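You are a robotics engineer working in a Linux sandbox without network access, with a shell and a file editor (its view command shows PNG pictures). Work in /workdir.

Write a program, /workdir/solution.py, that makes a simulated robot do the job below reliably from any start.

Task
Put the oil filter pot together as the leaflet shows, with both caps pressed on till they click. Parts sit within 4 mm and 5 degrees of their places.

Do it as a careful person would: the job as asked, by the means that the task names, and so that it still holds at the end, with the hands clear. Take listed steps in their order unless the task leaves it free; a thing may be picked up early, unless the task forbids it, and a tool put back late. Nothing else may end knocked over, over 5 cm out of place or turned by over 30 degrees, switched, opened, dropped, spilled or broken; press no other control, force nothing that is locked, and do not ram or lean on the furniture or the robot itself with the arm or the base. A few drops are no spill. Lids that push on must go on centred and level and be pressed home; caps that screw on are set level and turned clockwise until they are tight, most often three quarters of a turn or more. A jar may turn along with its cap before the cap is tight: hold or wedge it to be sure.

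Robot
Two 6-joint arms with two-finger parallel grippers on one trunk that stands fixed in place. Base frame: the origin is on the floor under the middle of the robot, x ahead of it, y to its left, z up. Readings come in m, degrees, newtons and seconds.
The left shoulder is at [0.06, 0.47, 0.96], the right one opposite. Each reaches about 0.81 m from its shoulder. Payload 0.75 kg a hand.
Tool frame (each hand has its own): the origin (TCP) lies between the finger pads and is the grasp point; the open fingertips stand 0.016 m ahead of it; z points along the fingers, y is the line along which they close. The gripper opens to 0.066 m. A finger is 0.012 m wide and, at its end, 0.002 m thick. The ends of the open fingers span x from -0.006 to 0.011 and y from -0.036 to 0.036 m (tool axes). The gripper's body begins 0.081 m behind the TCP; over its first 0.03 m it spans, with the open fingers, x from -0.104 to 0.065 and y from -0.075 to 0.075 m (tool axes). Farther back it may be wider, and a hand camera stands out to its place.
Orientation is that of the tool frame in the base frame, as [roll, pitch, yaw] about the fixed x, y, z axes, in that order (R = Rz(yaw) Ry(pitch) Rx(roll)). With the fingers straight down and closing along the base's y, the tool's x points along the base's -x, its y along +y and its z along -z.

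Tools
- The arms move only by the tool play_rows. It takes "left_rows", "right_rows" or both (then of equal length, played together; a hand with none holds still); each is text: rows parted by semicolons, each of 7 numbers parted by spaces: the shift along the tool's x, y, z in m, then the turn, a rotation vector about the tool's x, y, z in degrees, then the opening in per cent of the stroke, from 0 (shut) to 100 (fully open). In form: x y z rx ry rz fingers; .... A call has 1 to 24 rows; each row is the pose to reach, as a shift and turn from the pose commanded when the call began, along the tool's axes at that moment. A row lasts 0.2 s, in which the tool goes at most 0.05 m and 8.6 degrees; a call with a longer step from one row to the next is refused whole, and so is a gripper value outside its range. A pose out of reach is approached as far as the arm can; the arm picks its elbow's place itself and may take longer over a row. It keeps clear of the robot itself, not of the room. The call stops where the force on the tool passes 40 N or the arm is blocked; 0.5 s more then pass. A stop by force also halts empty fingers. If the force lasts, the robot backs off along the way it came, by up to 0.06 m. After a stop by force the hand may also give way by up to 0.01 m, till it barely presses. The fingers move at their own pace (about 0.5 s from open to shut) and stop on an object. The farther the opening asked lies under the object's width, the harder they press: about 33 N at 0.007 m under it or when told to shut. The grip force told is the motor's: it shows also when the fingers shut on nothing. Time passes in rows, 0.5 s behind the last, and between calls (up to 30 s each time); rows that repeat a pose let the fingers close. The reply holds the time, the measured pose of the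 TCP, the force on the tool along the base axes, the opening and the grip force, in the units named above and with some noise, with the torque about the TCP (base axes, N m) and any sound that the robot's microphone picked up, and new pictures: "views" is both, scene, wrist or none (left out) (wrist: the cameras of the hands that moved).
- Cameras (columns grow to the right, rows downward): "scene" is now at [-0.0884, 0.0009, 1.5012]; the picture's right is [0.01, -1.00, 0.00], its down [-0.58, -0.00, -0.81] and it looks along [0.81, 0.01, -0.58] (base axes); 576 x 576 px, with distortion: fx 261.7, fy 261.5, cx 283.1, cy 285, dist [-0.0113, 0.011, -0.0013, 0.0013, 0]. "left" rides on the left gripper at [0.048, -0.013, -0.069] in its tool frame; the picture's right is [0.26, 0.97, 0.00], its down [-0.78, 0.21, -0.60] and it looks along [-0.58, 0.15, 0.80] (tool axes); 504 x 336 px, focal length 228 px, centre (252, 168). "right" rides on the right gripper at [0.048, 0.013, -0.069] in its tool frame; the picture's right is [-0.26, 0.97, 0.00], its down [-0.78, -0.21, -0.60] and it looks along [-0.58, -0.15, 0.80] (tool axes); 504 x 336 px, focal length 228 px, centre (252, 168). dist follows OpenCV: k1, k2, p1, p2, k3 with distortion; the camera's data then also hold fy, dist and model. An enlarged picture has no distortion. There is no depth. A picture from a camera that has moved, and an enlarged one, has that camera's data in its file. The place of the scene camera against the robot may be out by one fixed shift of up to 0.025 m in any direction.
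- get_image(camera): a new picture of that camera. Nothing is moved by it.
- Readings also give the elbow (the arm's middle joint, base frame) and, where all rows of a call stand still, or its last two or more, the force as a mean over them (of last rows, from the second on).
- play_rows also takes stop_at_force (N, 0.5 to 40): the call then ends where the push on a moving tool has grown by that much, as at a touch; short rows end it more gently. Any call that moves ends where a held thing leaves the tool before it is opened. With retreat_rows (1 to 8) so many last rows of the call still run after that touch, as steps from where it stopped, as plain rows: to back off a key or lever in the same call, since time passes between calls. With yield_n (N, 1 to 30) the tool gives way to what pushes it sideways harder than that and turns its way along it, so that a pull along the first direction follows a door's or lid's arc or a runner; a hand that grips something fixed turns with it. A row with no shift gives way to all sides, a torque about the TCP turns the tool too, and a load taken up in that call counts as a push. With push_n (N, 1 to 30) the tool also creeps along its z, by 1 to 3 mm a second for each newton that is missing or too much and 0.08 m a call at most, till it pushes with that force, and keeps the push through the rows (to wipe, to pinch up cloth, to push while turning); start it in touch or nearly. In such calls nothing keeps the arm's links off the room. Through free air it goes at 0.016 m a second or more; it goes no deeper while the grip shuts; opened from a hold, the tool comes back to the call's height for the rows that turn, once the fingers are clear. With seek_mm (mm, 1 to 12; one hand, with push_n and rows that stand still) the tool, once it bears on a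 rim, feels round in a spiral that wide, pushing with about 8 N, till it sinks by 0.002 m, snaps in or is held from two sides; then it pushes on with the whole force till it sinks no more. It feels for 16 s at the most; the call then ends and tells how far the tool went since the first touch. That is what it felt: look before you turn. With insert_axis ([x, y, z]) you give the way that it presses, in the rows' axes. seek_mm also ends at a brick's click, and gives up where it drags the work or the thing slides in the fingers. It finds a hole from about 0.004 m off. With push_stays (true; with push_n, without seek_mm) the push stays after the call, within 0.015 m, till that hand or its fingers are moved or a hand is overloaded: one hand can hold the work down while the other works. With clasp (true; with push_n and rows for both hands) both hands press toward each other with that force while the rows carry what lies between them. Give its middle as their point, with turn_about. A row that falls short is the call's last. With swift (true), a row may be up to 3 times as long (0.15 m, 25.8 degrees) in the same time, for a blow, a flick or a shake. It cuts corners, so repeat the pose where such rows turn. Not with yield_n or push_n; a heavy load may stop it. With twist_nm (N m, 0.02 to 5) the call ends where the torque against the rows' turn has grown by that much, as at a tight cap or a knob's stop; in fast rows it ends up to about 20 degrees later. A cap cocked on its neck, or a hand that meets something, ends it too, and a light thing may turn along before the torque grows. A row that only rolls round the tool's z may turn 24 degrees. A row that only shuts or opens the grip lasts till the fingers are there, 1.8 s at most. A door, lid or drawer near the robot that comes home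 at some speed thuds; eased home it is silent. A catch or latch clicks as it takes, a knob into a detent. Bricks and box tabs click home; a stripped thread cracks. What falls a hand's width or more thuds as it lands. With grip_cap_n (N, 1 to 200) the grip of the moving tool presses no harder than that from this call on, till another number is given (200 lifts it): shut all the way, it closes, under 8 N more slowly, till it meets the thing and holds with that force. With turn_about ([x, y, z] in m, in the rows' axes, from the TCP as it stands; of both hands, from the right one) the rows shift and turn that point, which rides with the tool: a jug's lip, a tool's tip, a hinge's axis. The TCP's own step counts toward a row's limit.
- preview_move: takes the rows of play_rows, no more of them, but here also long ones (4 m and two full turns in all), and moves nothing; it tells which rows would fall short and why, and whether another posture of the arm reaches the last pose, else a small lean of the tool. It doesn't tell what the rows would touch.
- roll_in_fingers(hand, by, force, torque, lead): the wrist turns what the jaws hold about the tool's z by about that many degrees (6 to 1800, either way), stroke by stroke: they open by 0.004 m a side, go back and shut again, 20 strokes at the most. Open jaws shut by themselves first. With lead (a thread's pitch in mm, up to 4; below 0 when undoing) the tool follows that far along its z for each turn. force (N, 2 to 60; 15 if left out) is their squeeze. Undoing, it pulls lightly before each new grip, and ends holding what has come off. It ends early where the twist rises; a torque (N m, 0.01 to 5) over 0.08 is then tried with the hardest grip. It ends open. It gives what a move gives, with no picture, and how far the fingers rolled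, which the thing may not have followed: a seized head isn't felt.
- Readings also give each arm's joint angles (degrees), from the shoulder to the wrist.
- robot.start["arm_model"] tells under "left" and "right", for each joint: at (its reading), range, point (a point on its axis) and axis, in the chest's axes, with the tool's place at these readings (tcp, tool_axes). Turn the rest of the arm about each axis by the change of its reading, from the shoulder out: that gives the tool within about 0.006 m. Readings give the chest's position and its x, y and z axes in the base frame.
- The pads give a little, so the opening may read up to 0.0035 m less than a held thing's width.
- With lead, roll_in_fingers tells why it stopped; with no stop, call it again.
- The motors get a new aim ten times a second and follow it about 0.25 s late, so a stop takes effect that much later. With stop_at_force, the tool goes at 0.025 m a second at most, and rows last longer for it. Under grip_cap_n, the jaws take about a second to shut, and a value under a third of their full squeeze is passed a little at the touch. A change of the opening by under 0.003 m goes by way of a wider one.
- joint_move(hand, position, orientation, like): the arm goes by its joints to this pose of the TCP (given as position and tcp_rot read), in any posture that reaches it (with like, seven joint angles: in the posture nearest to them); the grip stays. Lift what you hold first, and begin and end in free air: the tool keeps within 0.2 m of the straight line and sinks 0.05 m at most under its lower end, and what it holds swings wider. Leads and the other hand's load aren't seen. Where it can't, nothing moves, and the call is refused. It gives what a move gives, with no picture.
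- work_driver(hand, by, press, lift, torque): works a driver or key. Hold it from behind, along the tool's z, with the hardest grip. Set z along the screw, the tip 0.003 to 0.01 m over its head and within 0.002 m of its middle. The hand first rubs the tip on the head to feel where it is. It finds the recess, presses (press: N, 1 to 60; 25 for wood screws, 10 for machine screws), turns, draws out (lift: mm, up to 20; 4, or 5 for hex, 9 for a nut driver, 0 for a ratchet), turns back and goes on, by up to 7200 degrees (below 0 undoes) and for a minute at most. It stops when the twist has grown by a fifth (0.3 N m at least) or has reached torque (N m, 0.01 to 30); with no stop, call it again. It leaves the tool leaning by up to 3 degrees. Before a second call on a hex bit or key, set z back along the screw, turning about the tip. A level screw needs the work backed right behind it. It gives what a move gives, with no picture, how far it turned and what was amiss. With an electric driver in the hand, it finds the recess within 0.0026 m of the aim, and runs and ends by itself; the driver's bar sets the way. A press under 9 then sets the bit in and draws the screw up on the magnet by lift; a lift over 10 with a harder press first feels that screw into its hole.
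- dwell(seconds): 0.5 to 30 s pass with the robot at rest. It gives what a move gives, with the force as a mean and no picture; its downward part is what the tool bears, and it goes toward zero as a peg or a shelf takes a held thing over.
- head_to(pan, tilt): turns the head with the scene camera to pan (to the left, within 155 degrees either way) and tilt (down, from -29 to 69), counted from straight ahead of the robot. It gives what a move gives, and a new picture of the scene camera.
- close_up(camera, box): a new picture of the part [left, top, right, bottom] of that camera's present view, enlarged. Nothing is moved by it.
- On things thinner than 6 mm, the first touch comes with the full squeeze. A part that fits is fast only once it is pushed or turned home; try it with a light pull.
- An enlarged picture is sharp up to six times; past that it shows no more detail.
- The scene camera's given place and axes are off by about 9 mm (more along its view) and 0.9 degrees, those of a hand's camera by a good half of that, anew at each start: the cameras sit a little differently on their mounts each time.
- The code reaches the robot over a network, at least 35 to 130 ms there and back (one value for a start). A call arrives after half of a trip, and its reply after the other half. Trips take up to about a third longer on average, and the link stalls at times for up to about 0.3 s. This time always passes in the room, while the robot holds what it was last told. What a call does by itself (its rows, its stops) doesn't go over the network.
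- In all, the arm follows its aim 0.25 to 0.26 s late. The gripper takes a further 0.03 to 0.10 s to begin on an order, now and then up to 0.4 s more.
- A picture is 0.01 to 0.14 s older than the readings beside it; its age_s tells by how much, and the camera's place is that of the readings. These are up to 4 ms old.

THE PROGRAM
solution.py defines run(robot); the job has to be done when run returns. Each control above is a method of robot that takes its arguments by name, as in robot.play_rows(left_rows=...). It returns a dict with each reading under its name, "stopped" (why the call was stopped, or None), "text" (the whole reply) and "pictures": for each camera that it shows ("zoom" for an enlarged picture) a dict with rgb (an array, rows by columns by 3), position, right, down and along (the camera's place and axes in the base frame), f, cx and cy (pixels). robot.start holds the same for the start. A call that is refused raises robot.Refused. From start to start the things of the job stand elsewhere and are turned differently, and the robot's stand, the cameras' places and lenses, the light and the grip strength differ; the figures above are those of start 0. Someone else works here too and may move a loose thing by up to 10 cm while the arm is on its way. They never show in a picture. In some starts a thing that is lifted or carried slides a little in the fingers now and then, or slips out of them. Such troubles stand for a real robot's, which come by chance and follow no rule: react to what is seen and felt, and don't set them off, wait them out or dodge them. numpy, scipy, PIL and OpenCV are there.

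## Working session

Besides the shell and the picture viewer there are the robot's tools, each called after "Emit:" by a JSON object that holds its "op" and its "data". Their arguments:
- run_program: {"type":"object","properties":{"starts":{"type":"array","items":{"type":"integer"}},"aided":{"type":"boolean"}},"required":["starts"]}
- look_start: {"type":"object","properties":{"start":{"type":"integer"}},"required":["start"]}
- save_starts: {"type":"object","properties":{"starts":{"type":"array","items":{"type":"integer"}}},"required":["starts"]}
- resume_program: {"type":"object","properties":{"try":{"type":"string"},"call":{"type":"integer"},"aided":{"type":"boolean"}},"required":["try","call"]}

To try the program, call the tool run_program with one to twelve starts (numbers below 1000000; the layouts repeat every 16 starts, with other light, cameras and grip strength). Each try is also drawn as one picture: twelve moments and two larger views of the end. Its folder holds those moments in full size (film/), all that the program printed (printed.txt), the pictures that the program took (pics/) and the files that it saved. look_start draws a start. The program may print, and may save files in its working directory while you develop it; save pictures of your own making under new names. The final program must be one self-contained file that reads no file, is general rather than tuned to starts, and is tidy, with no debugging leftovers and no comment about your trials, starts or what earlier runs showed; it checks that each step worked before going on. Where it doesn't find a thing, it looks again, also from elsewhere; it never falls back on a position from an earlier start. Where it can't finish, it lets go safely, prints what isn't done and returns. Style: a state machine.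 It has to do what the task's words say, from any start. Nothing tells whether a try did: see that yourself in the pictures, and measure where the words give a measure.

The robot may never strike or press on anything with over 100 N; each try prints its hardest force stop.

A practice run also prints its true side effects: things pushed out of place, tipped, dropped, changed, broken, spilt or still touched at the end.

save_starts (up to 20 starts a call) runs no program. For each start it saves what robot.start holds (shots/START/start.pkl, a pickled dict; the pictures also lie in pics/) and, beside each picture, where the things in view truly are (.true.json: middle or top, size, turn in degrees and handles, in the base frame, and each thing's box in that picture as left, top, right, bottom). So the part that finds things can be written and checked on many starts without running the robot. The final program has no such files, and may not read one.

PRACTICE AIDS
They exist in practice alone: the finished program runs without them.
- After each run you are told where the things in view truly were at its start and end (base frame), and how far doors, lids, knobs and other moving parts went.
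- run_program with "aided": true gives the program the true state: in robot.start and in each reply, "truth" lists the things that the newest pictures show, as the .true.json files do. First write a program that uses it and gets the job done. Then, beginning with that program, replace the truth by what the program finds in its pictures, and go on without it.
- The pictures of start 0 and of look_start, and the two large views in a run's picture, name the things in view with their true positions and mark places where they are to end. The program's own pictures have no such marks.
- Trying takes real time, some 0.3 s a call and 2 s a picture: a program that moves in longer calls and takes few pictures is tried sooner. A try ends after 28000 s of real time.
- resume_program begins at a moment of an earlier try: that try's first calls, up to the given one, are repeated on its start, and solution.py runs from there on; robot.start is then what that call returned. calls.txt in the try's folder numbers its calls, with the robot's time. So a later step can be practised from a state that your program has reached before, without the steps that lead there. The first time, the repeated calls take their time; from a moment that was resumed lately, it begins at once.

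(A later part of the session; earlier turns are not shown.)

```bash
cd /workdir; cat src/10_geometry.py src/20_shapes.py
```

```text
from collections import Counter
from copy import copy
from dataclasses import dataclass
from enum import Enum, auto
from functools import lru_cache, reduce
from itertools import product

import cv2
import numpy as np
from numpy.lib.stride_tricks import sliding_window_view
from scipy.optimize import least_squares
from scipy.spatial.transform import Rotation

MM = 0.001
UP = np.array([0.0, 0.0, 1.0])
COUNTER_Z, BOARD_Z = 0.914, 0.926


# ---------------------------------------------------------------- geometry

def unit(v):
    return v / np.linalg.norm(v, axis=-1, keepdims=True)


def turn(vector):
    """Rotation matrix of a rotation vector in degrees."""
    return Rotation.from_rotvec(np.array(vector, float), degrees=True).as_matrix()


def turn_vector(matrix):
    return Rotation.from_matrix(matrix).as_rotvec(degrees=True)


def about_z(angle):
    c, s = np.cos(np.radians(angle)), np.sin(np.radians(angle))
    return np.array([[c, -s, 0], [s, c, 0], [0, 0, 1]])


def about_y(angle):
    c, s = np.cos(np.radians(angle)), np.sin(np.radians(angle))
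    return np.array([[c, 0, s], [0, 1, 0], [-s, 0, c]])


def turn_onto(a, b):
    """The smallest rotation that takes direction a to direction b."""
    axis = np.cross(a, b)
    sine = np.linalg.norm(axis)
    return turn(axis / sine * np.degrees(np.arctan2(sine, a @ b))) if sine > 1e-9 else np.eye(3)


def angle_between(a, b):
    return np.degrees(np.arctan2(np.linalg.norm(np.cross(a, b)), a @ b))


def bearing(v):
    return np.degrees(np.arctan2(v[1], v[0]))


def wrap(angle):
    return (angle + 180) % 360 - 180


def frame(position=(0, 0, 0), rotation=None):
    pose = np.eye(4)
    pose[:3, 3] = position
    if rotation is not None:
        pose[:3, :3] = rotation
    return pose


def inverse(pose):
    return frame(-pose[:3, :3].T @ pose[:3, 3], pose[:3, :3].T)


def apply(pose, points):
    return np.asarray(points) @ pose[:3, :3].T + pose[:3, 3]


def apply_each(poses, points):
    return points @ poses[:, :3, :3].transpose(0, 2, 1) + poses[:, None, :3, 3]


def into(pose, points):
    """Many points in a pose's frame, quickly and in single precision."""
    back = inverse(pose).astype(np.float32)
    return (back[:3, :3] @ points.T + back[:3, 3:]).T


def shifted(poses, shift):
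    poses = np.array(poses)
    poses[..., :3, 3] += shift
    return poses


def raised(pose, height):
    return shifted(pose, UP * height)


def blend(a, b, share):
    """The pose that lies the given share of the way from a to b."""
    rotation = turn(share * turn_vector(b[:3, :3] @ a[:3, :3].T)) @ a[:3, :3]
    return frame(a[:3, 3] + share * (b[:3, 3] - a[:3, 3]), rotation)


def separation(a, b):
    """Distance and angle between two poses."""
    return np.linalg.norm(a[:3, 3] - b[:3, 3]), np.linalg.norm(turn_vector(a[:3, :3] @ b[:3, :3].T))


def span(limit, step):
    count = int(round(limit / step))
    return np.arange(-count, count + 1) * step


def lattice(*axes):
    return np.stack(np.meshgrid(*axes, indexing='ij'), -1).reshape(-1, len(axes))


def sample_line(a, b, count):
    """Points along a line, with its direction at each."""
    a, b = np.asarray(a, float), np.asarray(b, float)
    return a + (np.arange(count)[:, None] + 0.5) / count * (b - a), np.tile(unit(b - a), (count, 1))


def join(pieces):
    return tuple(np.concatenate(column) for column in zip(*pieces))


def circle(radius, height, count):
    angles = np.linspace(0, 2 * np.pi, count, endpoint=False)
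    return np.column_stack([radius * np.cos(angles), radius * np.sin(angles), np.full(count, height)])


def box_distance(points, box):
    """At least how far points lie outside a box, which is given by its bounds along each axis."""
    return reduce(np.maximum, [np.abs(points[..., k] - float(a + b) / 2) - float(b - a) / 2 for k, (a, b) in enumerate(box)])


def level_distance(a, b):
    return np.linalg.norm(a[:2, 3] - b[:2, 3])


# ---------------------------------------------------------------- shapes of the parts and of the hands

# Distances beyond this one all count the same.
FAR = 0.04


class Body:
    """A solid that lies within a ball round its middle. Points are given in its own frame."""

    middle, ball = np.zeros(3), 0.0

    def distance(self, points):
        raise NotImplementedError

    def blocks(self, points, eyes, slack, step=1.2 * MM):
        """Which points the body hides from an eye, or each from its own."""
        lengths = np.linalg.norm(eyes - points, axis=1)
        rays, to_middle = (eyes - points) / lengths[:, None], self.middle - points
        nearest = (to_middle * rays).sum(1)
        near = ((to_middle ** 2).sum(1) - nearest ** 2 < self.ball ** 2) & (nearest > -self.ball)
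        steps = np.clip(nearest[near, None] + span(self.ball, step), 0, lengths[near, None])
        blocked = np.zeros(len(points), bool)
        blocked[near] = (self.distance(points[near, None] + steps[..., None] * rays[near, None]) < slack).any(1)
        return blocked


class Shape(Body):
    """A turned body, given in mm from the middle of its foot.

    profile is its section as (radius, height), rims are its circular edges, walls its upright cylinder faces as
    (radius, bottom, top), tubes what sticks out of it in its x-z plane as (from, to, radius), ripple the depth
    of the flutes round it, and bead the radius to which its first rim is rolled.
    """

    CELL, BORDER = 0.5 * MM, 0.06

    def __init__(self, profile, rims, walls=(), tubes=(), ripple=0, bead=0):
        profile, self.ripple, self.bead = np.array(profile) * MM, ripple * MM, bead * MM
        self.radius, self.height = profile.max(0)
        self.foot_radius = profile[profile[:, 1] == 0, 0].max()
        self.rims = np.array(rims) * MM
        self.tubes = [(np.array(a) * MM, np.array(b) * MM, r * MM) for a, b, r in tubes]
        self.sides = [(UP * low * MM, UP * high * MM, r * MM) for r, low, high in walls] + self.tubes
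        self.extent = max([self.radius] + [np.hypot(*b[:2]) + r for _, b, r in self.tubes])
        self.middle, self.ball = UP * self.height / 2, np.hypot(self.extent, self.height / 2)
        self.skin = np.vstack([circle(r, z, int(r / 0.002) + 6) for r, z in profile if r > 0.7 * self.radius]
                              + [sample_line(a, b, 6)[0] for a, b, _ in self.tubes])
        cells = (np.array([self.height + 2 * self.BORDER, self.radius + self.BORDER]) / self.CELL).astype(int)
        solid = np.zeros(cells, np.uint8)
        cv2.fillPoly(solid, [np.rint((profile + [0, self.BORDER]) / self.CELL).astype(np.int32)], 1)
        outside, inside = (cv2.distanceTransform(m, cv2.DIST_L2, 5) for m in (1 - solid, solid))
        self.depths = (outside - np.maximum(inside - 1, 0)) * self.CELL

    def distance(self, points):
        """Signed distance from the surface."""
        (rows, columns), x, y, z = self.depths.shape, points[..., 0], points[..., 1], points[..., 2]
        row = np.clip((z + self.BORDER) / self.CELL + 0.5, 0, rows - 1).astype(np.int32)
        column = np.minimum(np.sqrt(x * x + y * y) / self.CELL + 0.5, columns - 1).astype(np.int32)
        distance = self.depths.take(row * columns + column)
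        if self.tubes:
            near = (np.abs(y) < FAR) & (np.abs(x) < self.extent + FAR) & (z < self.height + FAR)
            x, y, z, least = x[near], y[near], z[near], distance[near]
            for (x0, _, z0), (x1, _, z1), radius in ((a.tolist(), b.tolist(), r) for a, b, r in self.tubes):
                share = np.clip(((x - x0) * (x1 - x0) + (z - z0) * (z1 - z0)) / ((x1 - x0) ** 2 + (z1 - z0) ** 2), 0, 1)
                away = np.sqrt((x - x0 - share * (x1 - x0)) ** 2 + y * y + (z - z0 - share * (z1 - z0)) ** 2)
                least = np.minimum(least, away - radius)
            distance[near] = least
        return distance

    def underside(self, spacing):
        """Points on the faces that show from below."""
        across, levels = span(self.radius, spacing), np.arange(0, self.height, MM)
        columns = lattice(across, across, levels).reshape(-1, len(levels), 3)
        solid = self.distance(columns) <= 0
        return columns[np.arange(len(columns)), solid.argmax(1)][solid.any(1)]

    def edges(self, eye, spacing):
        """Points on the rims and on the outlines of the round faces as seen from an eye, with their directions."""
        pieces = []
        for radius, height in self.rims:
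            angles = np.linspace(0, 2 * np.pi, int(np.clip(2 * np.pi * radius / spacing, 12, 100)), endpoint=False)
            c, s = np.cos(angles), np.sin(angles)
            pieces.append((np.column_stack([radius * c, radius * s, height + 0 * c]), np.column_stack([-s, c, 0 * c])))
        points, tangents = join(pieces + side_lines(self.sides, eye, spacing))
        free = ~self.blocks(points, eye, -0.4 * MM)
        if not self.bead:
            return points[free], tangents[free]
        rolled = np.arange(len(points)) < len(pieces[0][0])
        core, outward = points - UP * self.bead, unit(np.cross(tangents, eye - points) + 1e-12)
        inner, outer = rolled & free, rolled & free & (outward[:, 2] > -0.2)
        return join([((core - self.bead * outward)[inner], tangents[inner]),
                     ((core + self.bead * outward)[outer], tangents[outer]),
                     (points[free & ~rolled], tangents[free & ~rolled])])


def side_lines(cylinders, eye, spacing):
    """Points and directions along the straight outlines of cylinders, as seen from an eye."""
    pieces = [(np.zeros((0, 3)), np.zeros((0, 3)))]
    for a, b, radius in cylinders:
        axis = unit(b - a)
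        toward = eye - a - (eye - a) @ axis * axis
        cosine = radius / np.linalg.norm(toward)
        count = int(min(np.linalg.norm(np.cross(b - a, unit(eye - a))) / spacing, 15))
        for side in (1, -1) if cosine < 0.9 and count else ():
            out = radius * (cosine * unit(toward) + side * np.sqrt(1 - cosine ** 2) * np.cross(axis, unit(toward)))
            pieces.append(sample_line(a + out, b + out, count))
    return pieces


def ring(height, ripple=0):
    radius, hole = 27 - ripple / 4, 7.5 - ripple / 2
    return Shape([(7.5, 0), (27, 0), (27, height), (7.5, height)], [(radius, height), (radius, 0), (hole, height)],
                 [(radius, 0, height)], ripple=ripple)


def cap(radius, height):
    return Shape([(0, 0), (radius, 0), (radius, height), (0, height)], [(radius - 0.2, height - 0.2), (radius, 0)],
                 [(radius, 0, height)])


SPOUT_OUT, SPOUT_TOP = 105.5, 117
POT_BODY = dict(profile=[(0, 0), (62, 0), (65.7, 3), (65.7, 124.5), (62.4, 124.5), (62.4, 3), (0, 3)],
                rims=[(64.5, 125), (65, 2.5)], walls=[(65.7, 6, 118)], bead=1.5)
POT_TUBES = [((66, 0, 22), (SPOUT_OUT, 0, 55), 7), ((SPOUT_OUT, 0, 55), (SPOUT_OUT, 0, SPOUT_TOP - 6), 7),
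             ((-66, 0, 30), (-104, 0, 35), 6.6), ((-108.5, 0, 40), (-108.5, 0, 93), 6.6),
             ((-66, 0, 101), (-102, 0, 101), 6.6)]
SHAPES = {
    'pot': Shape(**POT_BODY, tubes=POT_TUBES),
    'bowl': Shape([(0, 0), (53, 0), (60.5, 34), (60.5, 69), (69, 69), (69, 72), (58.1, 72), (58.1, 34), (51, 4), (6, 4),
                   (6, 46), (4, 52.3), (0, 52.3)], [(69, 72), (58.1, 72), (51, 4), (4, 52.3), (53, 0)], [(6, 8, 42)]),
    'support disc': ring(9),
    'felt ring': ring(10),
    'cartridge': ring(18, 1.1),
    'clamp cap': cap(17, 14),
    'strainer': Shape([(0, 0), (53, 0), (56.5, 13.5), (69, 13.5), (69, 16.5), (53.8, 16.5), (51, 2), (6.7, 2), (6.7, 30),
                       (0, 30)], [(69, 16.5), (53.8, 16.5), (10.9, 2)], [(6.7, 5, 27)]),
    'lid': Shape([(0, 25), (31, 25), (48, 9), (48, 0), (52, 0), (52, 7.1), (69, 7.1), (69, 10.2), (53.8, 10.2), (32.7, 28.5),
                  (8, 28.5), (8, 38), (14.7, 38), (14.7, 51), (0, 51)],
                 [(69, 10.2), (53.8, 10.2), (14.3, 49.5)], [(14.7, 39, 49)]),
    'spout cap': cap(11.5, 18),
    'spout': Shape([(0, 0), (7, 0), (7, SPOUT_TOP - 3), (5.75, SPOUT_TOP), (0, SPOUT_TOP)],
                   [(5.75, SPOUT_TOP), (4.52, SPOUT_TOP)], [(6.9, 85, SPOUT_TOP - 4)], ripple=0.2),
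}
# The shapes without what depends on their turn.
BODIES = {**SHAPES, 'pot': Shape(**POT_BODY)}
# What shows of the pot's body under the flanges of the parts in it.
POT_WALL = Shape(POT_BODY['profile'], POT_BODY['rims'][1:], [(65.7, 6, 105)])
# The room that a part may take up once it has been moved.
ROAMING = {name: cap(shape.extent / MM + 100, shape.height / MM) for name, shape in SHAPES.items()}

# A finger's sections in the tool frame: z, least and most x, and how far its two faces lie outside the opening.
FINGER = np.array([(16, -2, 8, 0, 2.5), (-20, -14, 15.5, 3, 16), (-36, -19, 19, 4, 24), (-46, -25, 27, 6, 27),
                   (-56, -28, 26, 7, 27), (-81, -20, 12, 8, 28)]) * MM
# The boxes of the hand's body: rail, camera, housing and wrist.
HAND_BOXES = np.array([[(-30, 35), (-75, 75), (-112, -81)], [(36, 65), (-27, 27), (-88, -58)],
                       [(-104, -45), (-25, 25), (-145, -81)], [(-40, 40), (-40, 40), (-230, -112)]]) * MM
FOREARM_SHAPE = cap(42, 300)
PINCH_X, TIP_Z = 2.8 * MM, 16 * MM


class HandShape(Body):
    """A hand with its fingers some way apart. skin holds points on its surface, and padding their margins."""

    middle, ball = np.array([0, 0, -0.1]), 0.145

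    def __init__(self, gap):
        self.gap = gap
        depths = np.arange(TIP_Z, FINGER[-1, 0], -0.005)
        x0, x1, t0, t1 = self.section(depths)
        fingers = np.vstack([np.column_stack([x, side * (gap / 2 + t), depths]) for side in (1, -1)
                             for x, t in ((x0, t0), (x0, t1), (x1, t0), (x1, t1), ((x0 + x1) / 2, t1))])
        grids = [lattice(*[np.linspace(a, b, int((b - a) / 0.018) + 2) for a, b in box]) for box in HAND_BOXES]
        body = np.vstack([grid[box_distance(grid, box) > -1e-6] for grid, box in zip(grids, HAND_BOXES)])
        self.skin, self.padding = np.vstack([fingers, body]), np.r_[np.zeros(len(fingers)), np.full(len(body), 4 * MM)]

    @staticmethod
    def section(depths):
        return [np.interp(-depths, -FINGER[:, 0], column) for column in FINGER.T[1:]]

    def distance(self, points):
        x, out, z = points[..., 0], np.abs(points[..., 1]) - self.gap / 2, points[..., 2]
        x0, x1, t0, t1 = self.section(z)
        fingers = reduce(np.maximum, [x0 - x, x - x1, t0 - out, out - t1, z - TIP_Z, FINGER[-1, 0] - z])
        return reduce(np.minimum, [fingers] + [box_distance(points, box) for box in HAND_BOXES])


@lru_cache(maxsize=None)
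def hand_shape(millimetres):
    return HandShape(millimetres * MM)


def finger_pieces(gap):
    """The fingers as convex bodies, each given by its corners."""
    pieces = []
    for side in (1, -1):
        sections = [lattice((x0, x1), side * (gap / 2 + np.array([t0, t1])), [z]) for z, x0, x1, t0, t1 in FINGER]
        pieces += [np.vstack(pair) for pair in zip(sections, sections[1:])]
    return pieces


def finger_outline(gap):
    """The straight edges by which the hand's camera sees the fingertips."""
    pieces = []
    for side in (1, -1):
        near, far, inner, corner, outer = np.array(
            [(7.7, 0, 16), (-2, 0, 16), (-14.8, 3.6, -20), (7.7, 2.3, 16), (15.3, 17.6, -20)]) * MM + [0, gap / 2, 0]
        flip = np.array([1, side, 1])
        pieces += [sample_line(a * flip, b * flip, n) for a, b, n in ((near, far, 8), (far, inner, 20), (corner, outer, 20))]
    return join(pieces)
```

```bash
cd /workdir; cat src/30_vision.py src/45_hand.py
```

```text
# ---------------------------------------------------------------- pictures

def camera_pose(picture):
    u, _, vt = np.linalg.svd(np.column_stack([picture['right'], picture['down'], picture['along']]))
    return frame(picture['position'], u @ vt)


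class Lens:
    """A pinhole camera at some pose, with a mask of what its own fingers hide."""

    def __init__(self, focal, centre, size, pose):
        self.focal, self.centre, self.size, self.pose = focal, np.array(centre), np.array(size), pose
        self.hidden = np.zeros(self.size[::-1], np.uint8)

    @property
    def eye(self):
        return self.pose[:3, 3]

    def local(self, points):
        return (points - self.eye) @ self.pose[:3, :3]

    def project(self, points):
        p = self.local(points)
        return self.centre + self.focal * p[..., :2] / np.maximum(p[..., 2:], 1e-3)

    def pixel_size(self, point):
        return max(self.local(point)[2], 0.03) / self.focal

    def frames(self, pixels, border=3):
        return ((pixels > border) & (pixels < self.size - 1 - border)).all(-1)

    def index(self, pixels):
        pixels = np.clip(np.rint(pixels), 0, self.size - 1).astype(np.int32)
        return pixels[..., 1], pixels[..., 0]

    def shows(self, pixels):
        return self.frames(pixels) & (self.hidden[self.index(pixels)] == 0)

    def hide(self, corners, margin=3):
        """Mask the convex body with these corners."""
        corners = corners[self.local(corners)[:, 2] > 0.004]
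        if len(corners) > 2:
            hull = cv2.convexHull(np.clip(self.project(corners), -20000, 20000).astype(np.int32))
            cv2.fillConvexPoly(self.hidden, hull, 1)
            cv2.polylines(self.hidden, [hull], True, 1, 2 * margin + 1)


class View(Lens):
    """A hand's picture, with its colour gradients."""

    BINS = 12

    def __init__(self, picture, pose, hand, joints):
        self.rgb, self.hand, self.joints = picture['rgb'], hand, joints
        super().__init__(picture['f'], (picture['cx'] - 0.5, picture['cy'] - 0.5), self.rgb.shape[1::-1], pose)
        tone = cv2.GaussianBlur(np.sqrt(self.rgb.astype(np.float32) / 255 + 0.02), (0, 0), 1.1)
        self.gx = cv2.Sobel(tone, cv2.CV_32F, 1, 0, scale=1 / 8)
        self.gy = cv2.Sobel(tone, cv2.CV_32F, 0, 1, scale=1 / 8)
        self.grain = max(0.002, float(np.percentile(np.sqrt((self.gx ** 2 + self.gy ** 2).sum(2))[::3, ::3], 35)))
        self.bystanders = []
        self._maps = {}

    @property
    def tool(self):
        return self.pose @ inverse(self.hand.mount)

    def coarse(self, point, pixel):
        """The view with no finer pixels than this at a point."""
        share = self.pixel_size(point) / max(pixel, 1e-9)
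        if share > 0.9:
            return self
        rgb = cv2.resize(self.rgb, None, fx=share, fy=share, interpolation=cv2.INTER_AREA)
        cx, cy = (self.centre + 0.5) * share
        view = View(dict(rgb=rgb, f=self.focal * share, cx=cx, cy=cy), self.pose, self.hand, self.joints)
        view.hidden = cv2.resize(self.hidden, rgb.shape[1::-1], interpolation=cv2.INTER_NEAREST)
        view.bystanders, view.grain = self.bystanders, min(view.grain, self.grain)
        return view

    def without(self, bodies):
        """The view with some convex bodies masked, each given by its corners."""
        view = copy(self)
        view.hidden = self.hidden.copy()
        for corners in bodies:
            view.hide(corners, 2)
        return view

    def normals(self, points, tangents):
        pixels = self.project(points)
        along = unit(self.project(points + 1e-4 * tangents) - pixels + 1e-12)
        return pixels, np.stack([along[..., 1], -along[..., 0]], -1)

    def colours(self, points):
        pixels = self.project(points)
        return self.rgb[self.index(pixels[self.shows(pixels)])].astype(float)

    def strength(self, slope):
        """How surely a gradient of this size is an edge, from 0 to 1."""
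        excess = np.maximum(slope - 2 * self.grain, 0)
        return excess / (excess + 2 * self.grain)

    def edge_maps(self, slack):
        """For each direction, a map of the edges that lie within some pixels."""
        if slack not in self._maps:
            xx, yy, xy = (self.gx ** 2).sum(2), (self.gy ** 2).sum(2), (self.gx * self.gy).sum(2)
            direction, slope = 0.5 * np.arctan2(2 * xy, xx - yy), np.sqrt(xx + yy)
            u, v = np.meshgrid(*(np.arange(n, dtype=np.float32) for n in self.size))
            du, dv = np.cos(direction), np.sin(direction)
            crest = np.ones(slope.shape, bool)
            for side in (1, -1):
                crest &= slope >= cv2.remap(slope, u + side * du, v + side * dv, cv2.INTER_LINEAR)
            sure = self.strength(slope) * crest * (self.hidden == 0)
            sure[:2] = sure[-2:] = sure[:, :2] = sure[:, -2:] = 0
            maps = []
            for k in range(self.BINS):
                agree = np.clip((np.cos(2 * (direction - k * np.pi / self.BINS)) - 0.7) / 0.2, 0, 1)
                near = cv2.dilate((sure * agree).astype(np.float32), np.ones((2 * slack + 1,) * 2, np.uint8))
                near = cv2.GaussianBlur(near, (0, 0), 0.4 + 0.4 * slack)
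                maps.append(near - 0.7 * cv2.blur(near, (8 * slack + 9,) * 2))
            self._maps[slack] = np.stack(maps)
        return self._maps[slack]

    def edge_scores(self, points, tangents, shifts, slack):
        """How well an outline lies on edges after each of the shifts."""
        maps = self.edge_maps(slack)
        normals = self.normals(points + shifts.mean(0), tangents)[1]
        bins = np.rint(np.arctan2(normals[:, 1], normals[:, 0]) / np.pi * self.BINS).astype(int) % self.BINS
        offsets = (bins * maps[0].size).astype(np.int32)
        points, scores = self.local(points).astype(np.float32), []
        for chunk in np.array_split((shifts @ self.pose[:3, :3]).astype(np.float32), len(shifts) // 500 + 1):
            scale = np.float32(self.focal) / np.maximum(points[:, 2] + chunk[:, 2:], np.float32(1e-3))
            u, v = (np.clip((points[:, k] + chunk[:, k, None]) * scale + np.float32(self.centre[k] + 0.5),
                            0, float(self.size[k] - 1)).astype(np.int32) for k in (0, 1))
            scores.append(maps.take(offsets + v * int(self.size[0]) + u).mean(1))
        return np.concatenate(scores)

    def nearest_edges(self, pixels, normals, reach):
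        """Offset along each normal to the likeliest edge, and how sure that edge is."""
        steps = span(reach, 0.5)
        grid = (pixels[:, None] + steps[:, None] * normals[:, None]).astype(np.float32)
        gx, gy = (cv2.remap(g, grid[..., 0], grid[..., 1], cv2.INTER_CUBIC) for g in (self.gx, self.gy))
        nx, ny = normals[:, None, :1], normals[:, None, 1:]
        across = np.linalg.norm(gx * nx + gy * ny, axis=2)
        along = np.linalg.norm(gy * nx - gx * ny, axis=2)[:, 1:-1]
        before, middle, after = across[:, :-2], across[:, 1:-1], across[:, 2:]
        sure = self.strength(middle) * ((middle > before) & (middle >= after) & (middle > 2 * along))
        best = (np.arange(len(pixels)), (sure * np.exp(-2 * (steps[1:-1] / reach) ** 2)).argmax(1))
        bend = np.minimum(before[best] - 2 * middle[best] + after[best], -1e-9)
        return steps[1:-1][best[1]] + np.clip(0.25 * (before[best] - after[best]) / bend, -0.25, 0.25), sure[best]


@dataclass
class Fit:
    """A body's pose in a picture. support is the share of its visible outline that lies on edges, least that share in
    the weakest direction, and seen the share of the outline that is visible."""
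    pose: np.ndarray
    support: float = 0.0
    seen: float = 0.0
    covariance: np.ndarray = None
    least: float = 0.0

    @property
    def score(self):
        return self.support * np.sqrt(self.seen)

    @property
    def credible(self):
        return self.support > 0.5 and self.least > 0.2 and self.seen > 0.16


def fit_outline(view, outline, start, expected, spread, reaches):
    """Move a body until its outline lies on the picture's edges.

    outline(pose) gives the visible edge points and their directions in the body's frame, and the share of the
    whole outline that they make up. spread is how far the pose may lie from the expected one (m, degrees).
    """
    pose, stiffness = start.copy(), np.diag(1 / np.asarray(spread, float) ** 2)
    for reach in reaches:
        points, tangents, seen = outline(pose)
        if len(points) < 12:
            return Fit(pose)
        pixels, normals = view.normals(apply(pose, points), tangents @ pose[:3, :3].T)
        offsets, sure = view.nearest_edges(pixels, normals, reach)
        targets = pixels + offsets[:, None] * normals
        for _ in range(4):
            world = apply(pose, points)
            local = view.local(world)
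            errors = ((view.project(world) - targets) * normals).sum(1)
            slant = -(normals * local[:, :2]).sum(1) / local[:, 2]
            pull = (np.column_stack([normals, slant]) * view.focal / local[:, 2:]) @ view.pose[:3, :3].T
            jacobian = np.hstack([pull, np.radians(np.cross(world - pose[:3, 3], pull))])
            weights = sure / (1 + (errors / max(0.5, reach / 4)) ** 2) * min(1, 60 / len(points)) / 0.5 ** 2
            away = np.r_[pose[:3, 3] - expected[:3, 3], turn_vector(pose[:3, :3] @ expected[:3, :3].T)]
            covariance = np.linalg.inv(jacobian.T @ (weights[:, None] * jacobian) + stiffness)
            step = -covariance @ (jacobian.T @ (weights * errors) + stiffness @ away)
            pose = frame(pose[:3, 3] + step[:3], turn(step[3:]) @ pose[:3, :3])
    borne = np.minimum(1.6 * sure, 1) * np.exp(-(errors / 1.2) ** 2)
    facing = (normals @ circle(1, 0, 24)[:12, :2].T) ** 4 + 1e-3
    return Fit(pose, borne.mean(), seen, covariance, (borne @ facing / facing.sum(0)).min())


def peaks(places, scores, count, apart):
    """The best-scoring places, no two of them close together."""
    chosen, left = [], np.argsort(-scores)[:20000]
    while len(left) and len(chosen) < count:
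        chosen.append(left[0])
        left = left[np.linalg.norm(places[left] - places[left[0]], axis=1) > apart]
    return chosen


class Hand(Arm):
    """An arm with its camera and gripper."""

    FOCAL, PICTURE = 227.5, np.array([504, 336])

    @property
    def bodies(self):
        pose = self.pose
        elbow = self.elbow(pose)
        return [(hand_shape(round(self.gap / MM)), pose),
                (FOREARM_SHAPE, frame(elbow, turn_onto(UP, unit(self.wrist(pose) - elbow))))]

    def lens(self, gap=STROKE):
        """What the camera takes in between the fingers, in the tool frame."""
        lens = Lens(self.FOCAL, self.PICTURE / 2, self.PICTURE, self.mount)
        for piece in finger_pieces(gap):
            lens.hide(piece)
        return lens

    def look(self, points=None, margin=12):
        """A picture, enlarged to these points if there are any."""
        half = self.PICTURE / 2
        if points is not None:
            pixels = np.clip(self.lens().project(apply(inverse(self.pose), points)), 0, self.PICTURE)
            half = half * np.clip(((np.ptp(pixels, axis=0) / 2 + margin) / half).max(), 1 / 6, 1)
        if half[1] > 0.45 * self.PICTURE[1]:
            return self.view_of(self.link.call('get_image', camera=self.side)['pictures'][self.side])
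        half = np.ceil(half[1] / 2) * np.array([3, 2])
        middle = np.rint(np.clip((pixels.min(0) + pixels.max(0)) / 2, half, self.PICTURE - half))
        return self.close_up([int(n) for n in (*(middle - half), *(middle + half))])

    def close_up(self, box):
        return self.view_of(self.link.call('close_up', camera=self.side, box=box)['pictures']['zoom'])

    def view_of(self, picture):
        joints = self.solve(camera_pose(picture) @ inverse(self.given_mount))
        view = View(picture, self.true_pose(joints) @ self.mount, self, joints)
        for piece in finger_pieces(self.gap):
            view.hide(apply(view.tool, piece))
        return view

    def find_fingers(self, view, known):
        """Place the camera on the hand by where it sees the open fingertips. Tells whether it saw them."""
        points, tangents = finger_outline(STROKE)
        view.pose, view.hidden[:] = self.mount, 0
        start = np.eye(4)
        if not known:
            shifts = lattice(span(0.021, 0.0015), span(0.015, 0.0015), span(0.027, 0.0015))
            start = frame(shifts[view.edge_scores(points, tangents, shifts, 2).argmax()])

        def outline(pose):
            shown = view.shows(view.project(apply(pose, points)))
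            return points[shown], tangents[shown], shown.mean()

        fit = fit_outline(view, outline, start, np.eye(4), [0.01] * 6, [5, 4, 3, 2, 2])
        if fit.support > 0.6:
            self.mount = inverse(fit.pose) @ self.mount
        return fit.support > 0.6
```

```bash
cd /workdir; cat src/50_finding.py
```

```text
# ---------------------------------------------------------------- finding things in pictures

BOARD_HALF = np.array([0.1, 0.47])
WORK_AREA = np.array([(0.22, -0.56), (0.74, 0.72)])
SIGHT = 0.5
# A circle on each part, as radius and height in mm, that shows its colour.
PAINT = {'pot': (66.2, 90), 'bowl': (63.5, 72.5), 'strainer': (61.5, 17), 'lid': (61.5, 11), 'support disc': (21.5, 9.5),
         'felt ring': (18, 10.5), 'cartridge': (17, 18.5), 'clamp cap': (10, 14.5), 'spout cap': (6, 18.5)}


class Board:
    """The board, with the middle of its top as the origin."""

    @staticmethod
    def beside(points):
        return (np.abs(points[:, :2]) - BOARD_HALF).max(1)

    @classmethod
    def blocks(cls, points, eye, slack):
        """Which points beside the board its edge hides from an eye."""
        at_top = points + (eye - points) * points[:, 2:] / (points[:, 2:] - eye[2])
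        return (points[:, 2] < 0) & (cls.beside(points) > 0) & (cls.beside(at_top) < slack)


def unhidden(view, points, others):
    """Which points show in the view, given the (shape, pose) of the things that may stand before them."""
    free = view.shows(view.project(points))
    for shape, pose in others:
        back = inverse(pose)
        free[free] = ~shape.blocks(apply(back, points[free]), apply(back, view.eye), 1.5 * MM)
    return free


def visible_outline(view, shape, others=()):
    def outline(pose):
        points, tangents = shape.edges(apply(inverse(pose), view.eye), 4 * view.pixel_size(pose[:3, 3]))
        free = unhidden(view, apply(pose, points), others)
        return points[free], tangents[free], free.mean() if len(free) else 0.0
    return outline


def settle_on_edges(view, shape, start, expected, spread, others=(), reach=4):
    reaches = [r for r in (14, 10, 7, 5, 4, 3) if r <= reach] + [2, 2]
    return fit_outline(view, visible_outline(view, shape, others), start, expected, spread, reaches)


def refine(view, shape, expected, error, tilt, others):
    """Fit a body that lies within some error (m) and tilt (degrees) of where it is expected."""
    view = view.coarse(expected[:3, 3], shape.ripple)
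    points, tangents, _ = visible_outline(view, shape, others)(expected)
    if len(points) < 12:
        return Fit(expected)
    points, tangents = apply(expected, points), tangents @ expected[:3, :3].T
    middle = points.mean(0)
    pixel, axes = view.pixel_size(middle), turn_onto(UP, unit(middle - view.eye))
    slack = int(np.clip(round(error / pixel / 12), 1, 3))
    deep = 2 * slack * pixel * np.linalg.norm(middle - view.eye) / shape.radius
    across = span(error, 1.5 * slack * pixel)
    shifts = lattice(across, across, span(error, deep)) @ axes.T
    scores = view.edge_scores(points, tangents, shifts, slack) - 0.08 * (shifts ** 2).sum(1) / error ** 2
    fits = [settle_on_edges(view, shape, shifted(expected, shifts[i]), expected, [error] * 3 + [tilt, tilt, 1], others,
                            2 * slack + 3) for i in peaks(shifts @ axes[:, :2], scores, 2, 5 * slack * pixel)]
    return max(fits, key=lambda fit: fit.support)


def refine_aslant(view, shape, pose, others):
    """Fit a body whose place and tilt are known only roughly."""
    for tilt in (10, 5):
        middle = apply(pose, shape.middle)
        coarse = view.coarse(middle, max(shape.radius / 60, shape.ripple))
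        rotations = [turn(vector) @ pose[:3, :3] for vector in [np.zeros(3), *circle(tilt, 0, 6)]]
        fits = [refine(coarse, shape, frame(middle - rotation @ shape.middle, rotation), 0.012, 8, others)
                for rotation in rotations]
        pose = max(fits, key=lambda fit: fit.score).pose
    return refine(view, shape, pose, 0.004, 3, others)


def pose_vector(pose):
    """Place and tilt of a turned body."""
    return np.r_[pose[:3, 3], np.degrees([-pose[1, 2], pose[0, 2]])]


def combine(expected, spreads, sightings):
    """The poses of some bodies in one arm's frame that agree best with the sightings of both hands' cameras.

    sightings holds (index of the body, its radius, the eye, the fit, whether that eye is the other arm's).
    """
    count, centre = len(expected), expected[0][:3, 3]
    information = np.diag(1 / np.r_[np.ravel(spreads), [0.008] * 3, [0.8] * 2] ** 2)
    pull = np.zeros(len(information))
    for index, radius, eye, fit, foreign in sightings:
        ray, lever = fit.pose[:3, 3] - eye, fit.pose[:3, 3] - centre
        noise = fit.covariance[:5, :5] + np.diag(np.array([0.25 * MM] * 3 + [0.3] * 2) ** 2)
        noise[:3, :3] += np.outer(ray, ray) * (0.2 * MM / radius) ** 2
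        design = np.zeros((5, len(pull)))
        design[:, 5 * index:5 * index + 5] = np.eye(5)
        if foreign:
            design[:, -5:] = np.eye(5)
            design[:3, -2:] = np.radians(np.cross(np.eye(3)[:2], lever)).T
        weight = design.T @ np.linalg.inv(noise)
        information += weight @ design
        pull += weight @ (pose_vector(fit.pose) - pose_vector(expected[index]))
    steps = np.linalg.solve(information, pull).reshape(-1, 5)[:count]
    return [frame(pose[:3, 3] + step[:3], turn([*step[3:], 0]) @ pose[:3, :3]) for pose, step in zip(expected, steps)]


def paint_of(view, name, pose, others=()):
    """Median colour of a part's face, and how speckled it is; None where it doesn't show."""
    local, eye = circle(*np.array(PAINT[name]) * MM, 72), apply(inverse(pose), view.eye)
    faces = unit(local * [1, 1, 0]) if name == 'pot' else UP
    points = apply(pose, local[~SHAPES[name].blocks(local, eye, -0.4 * MM) & ((unit(eye - local) * faces).sum(1) > 0.2)])
    colours = view.colours(points[unhidden(view, points, others)])
    if len(colours) < 8:
        return None
    light = colours.sum(1)
    return np.median(colours, 0) + 1, np.percentile(np.abs(light[2:] - light[:-2]), 80) / (np.percentile(light, 80) + 30)


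def sweep(view, shape, feet, rotation, slack):
    """Score a shape's outline at each of these places. Gives the places that are in sight, and their scores.

    The edges that run across the outline's length are scored apart, so that a straight line doesn't pass for it.
    """
    tops = feet + rotation[:, 2] * shape.height
    feet = feet[view.frames(view.project(tops), -10) & (np.linalg.norm(tops - view.eye, axis=1) < SIGHT)]
    tiles = np.floor(feet[:, :2] / 0.07) @ [1000, 1]
    scores = np.zeros(len(feet))
    for tile in np.unique(tiles):
        middle = feet[tiles == tile].mean(0)
        points, tangents = shape.edges(rotation.T @ (view.eye - middle), 3 * view.pixel_size(middle))
        if len(points) < 6:
            continue
        keep = np.linspace(0, len(points) - 1, min(len(points), 56)).astype(int)
        points, tangents = points[keep] @ rotation.T, tangents[keep] @ rotation.T
        normals = view.normals(points + middle, tangents)[1]
        order = np.argsort(np.abs(normals @ np.linalg.eigh(normals.T @ normals)[1][:, 1]))
        across, along = (view.edge_scores(points[group], tangents[group], feet[tiles == tile], slack)
                         for group in np.split(order, [len(order) // 3]))
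        scores[tiles == tile] = (across + along + 2 * np.minimum(across, along)) / 4
    return feet, scores


def likeliest(view, shape, ways, slack, count, apart):
    """The poses at which a shape's outline fits best, of some ways to lie that are given as (rotation, feet)."""
    poses, scores = [], []
    for rotation, feet in ways:
        feet, score = sweep(view, shape, feet, rotation, slack)
        best = peaks(feet, score, 5, shape.radius / 2)
        poses += [frame(feet[i], rotation) for i in best]
        scores += list(score[best])
    return [poses[i] for i in peaks(np.reshape(poses, (-1, 4, 4))[:, :3, 3], np.array(scores), count, apart)]


def work_area(step, heights):
    return lattice(*[np.arange(low, high, step) for low, high in WORK_AREA.T], heights)


def is_red(colour):
    return colour[0] > 0.9 * (colour[1] + colour[2]) + 15


def rough_sightings(view, name):
    """Where a large part may stand in a view whose camera pose isn't calibrated yet."""
    shape = BODIES[name]
    feet, scores = sweep(view, shape, work_area(0.006, BOARD_Z + span(0.036, 0.012)), np.eye(3), 2)
    found = []
    for i in peaks(feet[:, :2], scores, 4, 0.02):
        if scores[i] < 0.2:
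            break
        fit = settle_on_edges(view, shape, frame(feet[i]), frame(feet[i]), [0.02] * 3 + [6, 6, 1], reach=7)
        paint = paint_of(view, name, fit.pose) if fit.support > 0.55 and fit.seen > 0.5 else None
        if paint and is_red(paint[0]) == (name in ('pot', 'lid')) and abs(fit.pose[2, 3] - BOARD_Z) < 0.04 \
                and angle_between(fit.pose[:3, 2], UP) < 11:
            found.append(Sighting(view, name, fit))
    return found


class Sighting:
    """A part as one picture shows it. It keeps its place before the camera when the arm is calibrated anew."""

    def __init__(self, view, name, fit):
        self.view, self.name, self.fit = view, name, fit
        self.before_camera = inverse(view.pose) @ fit.pose
        self.score = fit.score

    @property
    def pose(self):
        return self.view.pose @ self.before_camera


def calibrate(hands, stands):
    """Find the errors of the joint readings by which each part stands level on the board in all of its sightings.

    stands holds a list of sightings for each part. Gives the parts' places.
    """
    arm_noise = np.diag(np.array([1.5 * MM] * 3 + [0.5] * 2) ** 2)
    whiten = {s: np.linalg.cholesky(np.linalg.inv(s.fit.covariance[:5, :5] + arm_noise)).T for g in stands for s in g}
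    spread = np.tile([2.5] * 6 + [4 * MM] * 3, len(hands))

    def misfits(x):
        errors = dict(zip(hands, (x[:len(spread)] * spread).reshape(-1, 9)))
        rows = [x[:len(spread)]]
        for group, place in zip(stands, x[len(spread):].reshape(-1, 2)):
            for s in group:
                hand = s.view.hand
                pose = hand.true_pose(s.view.joints, errors[hand]) @ hand.mount @ s.before_camera
                off = whiten[s] @ (pose_vector(pose) - (*place, BOARD_Z, 0, 0))
                rows.append(off / (1 + off @ off / 12) ** 0.25)
        return np.concatenate(rows)

    start = np.r_[np.concatenate([hand.errors for hand in hands]) / spread,
                  np.ravel([group[0].pose[:2, 3] for group in stands])]
    x = least_squares(misfits, start, x_scale='jac', max_nfev=15).x
    for hand, errors in zip(hands, (x[:len(spread)] * spread).reshape(-1, 9)):
        hand.errors = errors
    return [np.array([*place, BOARD_Z]) for place in x[len(spread):].reshape(-1, 2)]
```

```bash
cd /workdir; cat src/55_scene.py
```

```text
# ---------------------------------------------------------------- the scene

class Scene:
    """What is known of the board and of the parts, and the means to find it out.

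    fitted lists the parts that are in place, and fallen is the last part that has got away from a hand.
    The pose of a lost part only tells where it was last.
    """

    def __init__(self, hands):
        self.hands = hands
        self.poses, self.fitted, self.lost, self.fallen = {}, [], set(), None
        self.board, self.wood, self.surveyed = None, {}, []

    @property
    def pending(self):
        return [name for name in SEATS if name not in self.fitted]

    def token(self, name):
        """The part by which a part is seen, and its pose on that one. For the pot it is the uppermost large part in it."""
        crown = [part for part in self.fitted if part in LARGE and name == 'pot'][-1:]
        return (crown[0], seat_pose(np.eye(4), crown[0])) if crown else (name, np.eye(4))

    def partner(self, hand):
        return next(other for other in self.hands if other is not hand)

    def place(self, name):
        return self.poses[name][:3, 3]

    @property
    def unsure(self):
        return self.lost.union(self.fitted if 'pot' in self.lost else ())

    def others(self, *names):
        return [((ROAMING if name in self.unsure else SHAPES)[name], pose)
                for name, pose in self.poses.items() if name not in names]

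    def sure_others(self, *names):
        return self.others(*names, *self.unsure)

    def before(self, view, *names):
        """What may stand before these parts in a view."""
        return self.sure_others(*names) + view.bystanders + [(Board, self.board)] * (self.board is not None)

    def put(self, name, pose):
        self.poses[name] = pose
        self.lost.discard(name)
        self.poses.update({part: seat_pose(self.poses['pot'], part) for part in self.fitted})

    def fit(self, name):
        self.fitted.append(name)
        self.put(name, seat_pose(self.poses['pot'], name))

    def supposing(self, name, pose):
        """A copy of the scene with one part elsewhere."""
        scene = copy(self)
        scene.poses, scene.fitted, scene.lost = dict(self.poses), list(self.fitted), set(self.lost)
        scene.put(name, pose)
        return scene

    # -- the first survey

    def find_large(self, views):
        """Find the large parts, and calibrate the arms on them."""
        rough = [s for view in views for name in LARGE for s in rough_sightings(view, name)]
        stands = {}
        while rough:
            def company(seed):
                near = [s for s in rough if s.name == seed.name and level_distance(s.pose, seed.pose) < 0.06]
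                return list({s.view: s for s in sorted(near, key=lambda s: s.score)}.values())[::-1]
            group = max(map(company, rough), key=lambda group: sum(s.score ** 3 for s in group))
            stands[group[0].name] = group
            rough = [s for s in rough if s.name not in stands and level_distance(s.pose, group[0].pose) > 0.1]
        for reach in (7, 4, None):
            stands = {name: group for name, group in stands.items() if group}
            if not stands:
                return
            places = calibrate(self.hands, list(stands.values()))
            self.poses = {name: frame(place) for name, place in zip(stands, places)}
            for view in views:
                view.pose = view.hand.true_pose(view.joints) @ view.hand.mount
            if reach:
                stands = {name: self.sightings(views, name, reach) for name in stands}

    def sightings(self, views, name, reach):
        found, pose = [], self.poses[name]
        others = [(BODIES[other], p) for other, p in self.poses.items() if other != name]
        for view in views:
            if np.linalg.norm(pose[:3, 3] - view.eye) < SIGHT + 0.05:
                fit = settle_on_edges(view, BODIES[name], pose, pose, [0.02] * 3 + [6, 6, 1], others, reach)
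                if fit.support > 0.55 and fit.seen > 0.45:
                    found.append(Sighting(view, name, fit))
        return found

    def find_spout(self, views, habit=0.0):
        """Turn the pot's model until spout and handle lie where the pictures show them, the one red and the other not.

        habit is what it counts for that the pot has kept its turn.
        """
        shape, crown, angles = SHAPES['pot'], self.token('pot')[0], np.arange(0, 360, 2)
        spout, handle = (sample_line(a, b, 8)[0] for a, b, _ in shape.tubes[1::2])
        scores = habit * np.exp(-(wrap(angles - bearing(self.poses['pot'][:, 0])) / 12) ** 2)
        for view in (view for view in views if np.linalg.norm(self.place('pot') - view.eye) < SIGHT + 0.05):
            fit = refine(view, BODIES[crown], self.poses[crown], 0.008, 0.5, self.before(view, crown))
            place = self.place('pot') + (fit.pose[:3, 3] - self.place(crown)) * (fit.support > 0.55 and fit.seen > 0.4)
            others = self.before(view, 'pot') + [(BODIES['pot'], frame(place))]
            for k, angle in enumerate(angles):
                pose = frame(place, about_z(angle))
                points, tangents = join(side_lines(shape.tubes, apply(inverse(pose), view.eye), 0.006))
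                points = apply(pose, np.vstack([spout, handle, points]))
                free = unhidden(view, points, others)
                wrong = is_red(view.rgb[view.index(view.project(points[:16]))].T.astype(float)) != (np.arange(16) < 8)
                scores[k] -= 0.03 * np.sum(wrong & free[:16])
                if free[16:].any():
                    scores[k] += free[16:].mean() * view.edge_scores(
                        points[16:][free[16:]], tangents[free[16:]] @ pose[:3, :3].T, np.zeros((1, 3)), 2)[0]
        note('spout', angles[scores.argmax()], scores.max().round(2), scores[np.abs(wrap(angles - angles[scores.argmax()])) > 20].max().round(2))
        self.put('pot', frame(self.place('pot'), about_z(angles[scores.argmax()])))

    def find_board(self, views):
        """Lay the board's rectangle where it is brighter inside than just outside.

        Parts may hide most of its ends, so it counts too that it lies evenly under the pot and under the row of parts.
        """
        cell, best = 0.0025, -np.inf
        across, along = span(0.25, cell), span(0.75, 4 * cell)
        wide, long, strip = int(2 * BOARD_HALF[0] / cell), int(2 * BOARD_HALF[1] / 4 / cell), 6
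        views = [view.without([apply(pose, shape.skin) for shape, pose in self.others()]) for view in views]
        for yaw in span(3, 0.5):
            origin = frame((*self.place('pot')[:2], BOARD_Z), about_z(yaw))
            light = top_view(views, apply(origin, lattice(across, along, [0]))).reshape(len(across), -1)
            sides, ends = steps_in(light, strip), steps_in(light.T, 2).T
            sides = cv2.boxFilter(sides, -1, (long, 1), normalize=False)
            ends = cv2.boxFilter(ends, -1, (1, wide), normalize=False) / 4
            near, far = np.roll(sides, wide // 2, 0), -np.roll(sides, -wide // 2, 0)
            right, left = np.roll(ends, long // 2, 1), -np.roll(ends, -long // 2, 1)
            scores = near + far + 2 * np.minimum(near, far) + 2 * (right + left)
            row = [apply(inverse(origin), self.place(name))[1] for name in self.poses]
            for middle in (0, (min(row) + max(row)) / 2):
                scores -= np.interp(np.abs(along - middle), (0.01, 0.04, 0.2), (0, 5, 12))
            scores[np.abs(across) > 0.1] = -np.inf
            if scores.max() > best:
                i, j = np.unravel_index(scores.argmax(), scores.shape)
                best, self.board = scores.max(), origin @ frame((across[i], along[j], 0))

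    def learn_colours(self, views):
        """The board's colour in each camera is the measure for all others."""
        points = apply(self.board, lattice(span(0.085, 0.017), span(0.45, 0.015), [0]))
        for hand in self.hands:
            colours = [view.colours(points[unhidden(view, points, self.others())]) for view in views if view.hand is hand]
            self.wood[hand.side] = np.median(np.vstack(colours), 0) + 1

    def chances(self, name, spots):
        """How likely a lost part is at each spot: near where it was last, or where the first pictures didn't reach."""
        chances = np.interp(Board.beside(apply(inverse(self.board), spots)), (0.045, 0.1), (0.07, 0.005))
        if name in self.poses:
            away = np.linalg.norm((spots - self.place(name))[:, :2], axis=1)
            return chances + np.interp(away, (0.02, 0.05, 0.11, 0.15), (8, 1, 1, 0))
        for view in self.surveyed:
            chances[unhidden(view, spots, self.sure_others()) & (np.linalg.norm(spots - view.eye, axis=1) < SIGHT)] *= 0.7
        return chances

    # -- loose parts

    def resting_places(self, name, step, around=None, radius=None):
        """The ways a part can lie, as (rotation, feet): flat on board or counter, or aslant on the board's edge.

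        A part that is fitted goes wherever the pot can.
        """
        shape, height = (BODIES['pot'], home_height(name) * MM) if name in self.fitted else (BODIES[name], 0)
        if around is None:
            feet = work_area(step, [BOARD_Z])
        else:
            feet = lattice(around[0] + span(radius, step), around[1] + span(radius, step), [BOARD_Z])
        out = Board.beside(apply(inverse(self.board), feet))
        ways = [(np.eye(3), np.vstack([feet[out < 0.008],
                                       feet[out > shape.foot_radius - 0.01] - UP * (BOARD_Z - COUNTER_Z)]))]
        for side in (1, -1):
            for tilt in (15, 20, 26, 33, 41) if name in SMALL else (6, 8, 11):
                angle = np.radians(tilt)
                out = (BOARD_Z - COUNTER_Z) / np.tan(angle) - shape.foot_radius * np.cos(angle)
                if -0.004 < out < shape.foot_radius:
                    feet = lattice(side * (BOARD_HALF[0] + out + span(0.009, step)), span(BOARD_HALF[1], step),
                                   [COUNTER_Z - BOARD_Z + shape.foot_radius * np.sin(angle)])
                    ways.append((self.board[:3, :3] @ about_y(side * tilt), apply(self.board, feet)))
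        for rotation, feet in ways:
            feet = feet[apply(inverse(self.board), feet)[:, 0] > -0.145]
            if around is not None:
                feet = feet[np.linalg.norm(feet[:, :2] - around[:2], axis=1) < radius]
            for other, pose in self.sure_others(name):
                feet = feet[other.distance(apply(inverse(pose), feet + UP * 0.008)) > 0.5 * min(shape.radius, 0.03)]
            if len(feet):
                yield rotation, feet + rotation[:, 2] * height

    def relief(self, name, points):
        """These points, each put on the uppermost of counter, board and other parts."""
        heights = np.where(Board.beside(apply(inverse(self.board), points)) < 0, BOARD_Z, COUNTER_Z)
        for shape, pose in self.sure_others(name):
            middle = apply(pose, shape.middle)
            near = np.linalg.norm((points - middle)[:, :2], axis=1) < shape.ball
            levels = middle[2] + span(shape.ball, 2 * MM)
            solid = shape.distance(apply(inverse(pose), points[near, None] * [1, 1, 0] + levels[:, None] * UP)) < MM
            heights[near] = np.maximum(heights[near], (solid * levels).max(1))
        return np.column_stack([points[:, :2], heights])

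    def landing_places(self, name, step=0.003):
        """The ways a part can lie that has fallen onto others, as (rotation, feet): some way into its seat, or borne
        from all sides."""
        shape, seat, pitch = SHAPES[name], seat_pose(self.poses['pot'], name), 6 if name in LARGE else 10
        rises = np.arange(0, (SEATS[name].entry - SEATS[name].home) * MM, step)
        in_seat = seat[:3, 3] + lattice(span(0.006, step), span(0.006, step), rises)
        skin = np.vstack([shape.skin, shape.underside(0.01)]) - shape.middle
        reach, grid = span(0.18, step), span(0.27, step)
        middles = self.place(name) * [1, 1, 0] + lattice(reach, reach, [0])
        relief = self.relief(name, self.place(name) + lattice(grid, grid, [0]))[:, 2].reshape(len(grid), -1) - BOARD_Z
        windows = sliding_window_view(relief.astype(np.float32), (len(reach),) * 2)
        for tilt in np.arange(8) * pitch:
            for heading in np.linspace(0, 360, int(360 * np.sin(np.radians(tilt)) / pitch) + 1, endpoint=False):
                rotation = about_z(heading) @ about_y(tilt)
                if tilt <= pitch:
                    yield rotation, in_seat
                points = (skin @ rotation.T).astype(np.float32)
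                rows, columns = np.rint(points[:, :2] / step).astype(int).T + len(windows) // 2
                below = windows[rows, columns].reshape(len(skin), -1)
                heights = (below - points[:, 2:]).max(0)
                touching = below - points[:, 2:] > heights - 0.006
                sides = (circle(1, 0, 8) @ points.T > -step).astype(np.float32)
                borne = (sides @ touching).all(0) & (touching & (below > 0)).any(0)
                yield rotation, middles[borne] + (BOARD_Z + heights[borne, None]) * UP - rotation @ shape.middle

    def recognise(self, view, name, around=None, radius=None, doubt=0.0, landings=()):
        """The fits of a part in a view that have its outline and its colour, the best first."""
        shape, others = BODIES[name], self.before(view, name)
        view = view if around is None else view.coarse(around, shape.ripple)
        pixel = 0.0015 if around is None else view.pixel_size(around)
        step = float(np.clip(5 * pixel, 0.001, 0.003))
        slack = int(np.clip(round(0.6 * step / pixel), 1, 4))
        poses = likeliest(view, shape, self.resting_places(name, step, around, radius), slack, 5, 0.003)
        poses += likeliest(view, shape, landings, slack, 10, shape.radius / 6)
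        fits = [refine(view, shape, pose, 0.007, 2, others) if name in LARGE else
                settle_on_edges(view, shape, pose, pose, [0.004, 0.004, 0.002, 2.5, 2.5, 1], others, 2 * slack + 2)
                for pose in poses]
        return sorted((fit for fit in fits if self.accepts(view, name, fit, doubt)), key=lambda fit: -fit.score)

    def pinpoint(self, view, name, pose):
        """A part's pose in a view that shows closely where it is expected; None if it isn't there."""
        shape, others = BODIES[name], self.before(view, name)
        poses = [fit.pose for fit in self.recognise(view, name, pose[:3, 3], 0.02)[:1]] + [pose]
        fits = [refine(view, shape, start, 0.005, 1.5, others) for start in poses]
        if name == self.fallen:
            fits.append(refine_aslant(view, shape, pose, others))
        fits = [fit for fit in fits if fit.support > 0.55 and self.accepts(view, name, fit)]
        if not fits:
            return None
        found = max(fits, key=lambda fit: fit.score).pose
        return frame(found[:3, 3], turn_onto(pose[:3, 2], found[:3, 2]) @ pose[:3, :3])

    def accepts(self, view, name, fit, doubt=0.0):
        return min(fit.support - 0.45, fit.least - 0.2, fit.seen - 0.4) > -doubt and self.looks_like(view, name, fit.pose)

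    def looks_like(self, view, name, pose):
        paint = paint_of(view, name, pose, self.before(view, name))
        if paint is None:
            return name == 'pot'
        if name in LARGE:
            return is_red(paint[0]) == (name in ('pot', 'lid'))
        (red, green, blue), speckle = paint[0] / self.wood[view.hand.side], paint[1]
        if speckle > 0.25:
            return name == 'support disc' and blue > red
        return {'felt ring': green > 0.85 and blue > red,
                'cartridge': green < 0.85 and blue > red,
                'clamp cap': red > 0.7 and blue < 0.75 * red and green > 0.45 * red,
                'spout cap': green < 1.15 and blue > 0.9 * red}.get(name, False)

    def find_small(self, views, name):
        """Put a small part where the most views agree on it. It counts as lost unless they show it clearly."""
        fits, most = [], 0.0
        for view in views:
            fits.append(self.recognise(view, name))
            for fit in (fit for group in fits for fit in group):
                votes = 0.01 * fit.score + sum(
                    max([other.score ** 3 for other in group if level_distance(other.pose, fit.pose) < 0.012], default=0)
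                    for group in fits)
                if votes > most:
                    best, most = fit, votes
            if most > 1:
                break
        if most > 0.1:
            self.poses[name] = best.pose
        if most < 0.35:
            self.lost.add(name)
        note('votes', name, len(fits), round(most, 2))


def top_view(views, points):
    """The mean logarithm of the brightness with which the views show these points; nan where none does."""
    total, count = np.zeros(len(points)), np.zeros(len(points))
    for view in views:
        pixels = view.project(points)
        shown = view.shows(pixels) & (np.linalg.norm(points - view.eye, axis=1) < SIGHT + 0.1)
        total[shown] += np.log(view.rgb[view.index(pixels[shown])][:, 1] + 20.0)
        count += shown
    return np.where(count > 0, total / np.maximum(count, 1), np.nan)


def steps_in(light, strip):
    """How much brighter the strip after each row is than the strip before it."""
    rise = sum(np.roll(light, -k, 0) - np.roll(light, k, 0) for k in range(1, strip + 1)) / strip
    return np.clip(np.nan_to_num(rise), -0.6, 0.6)
```

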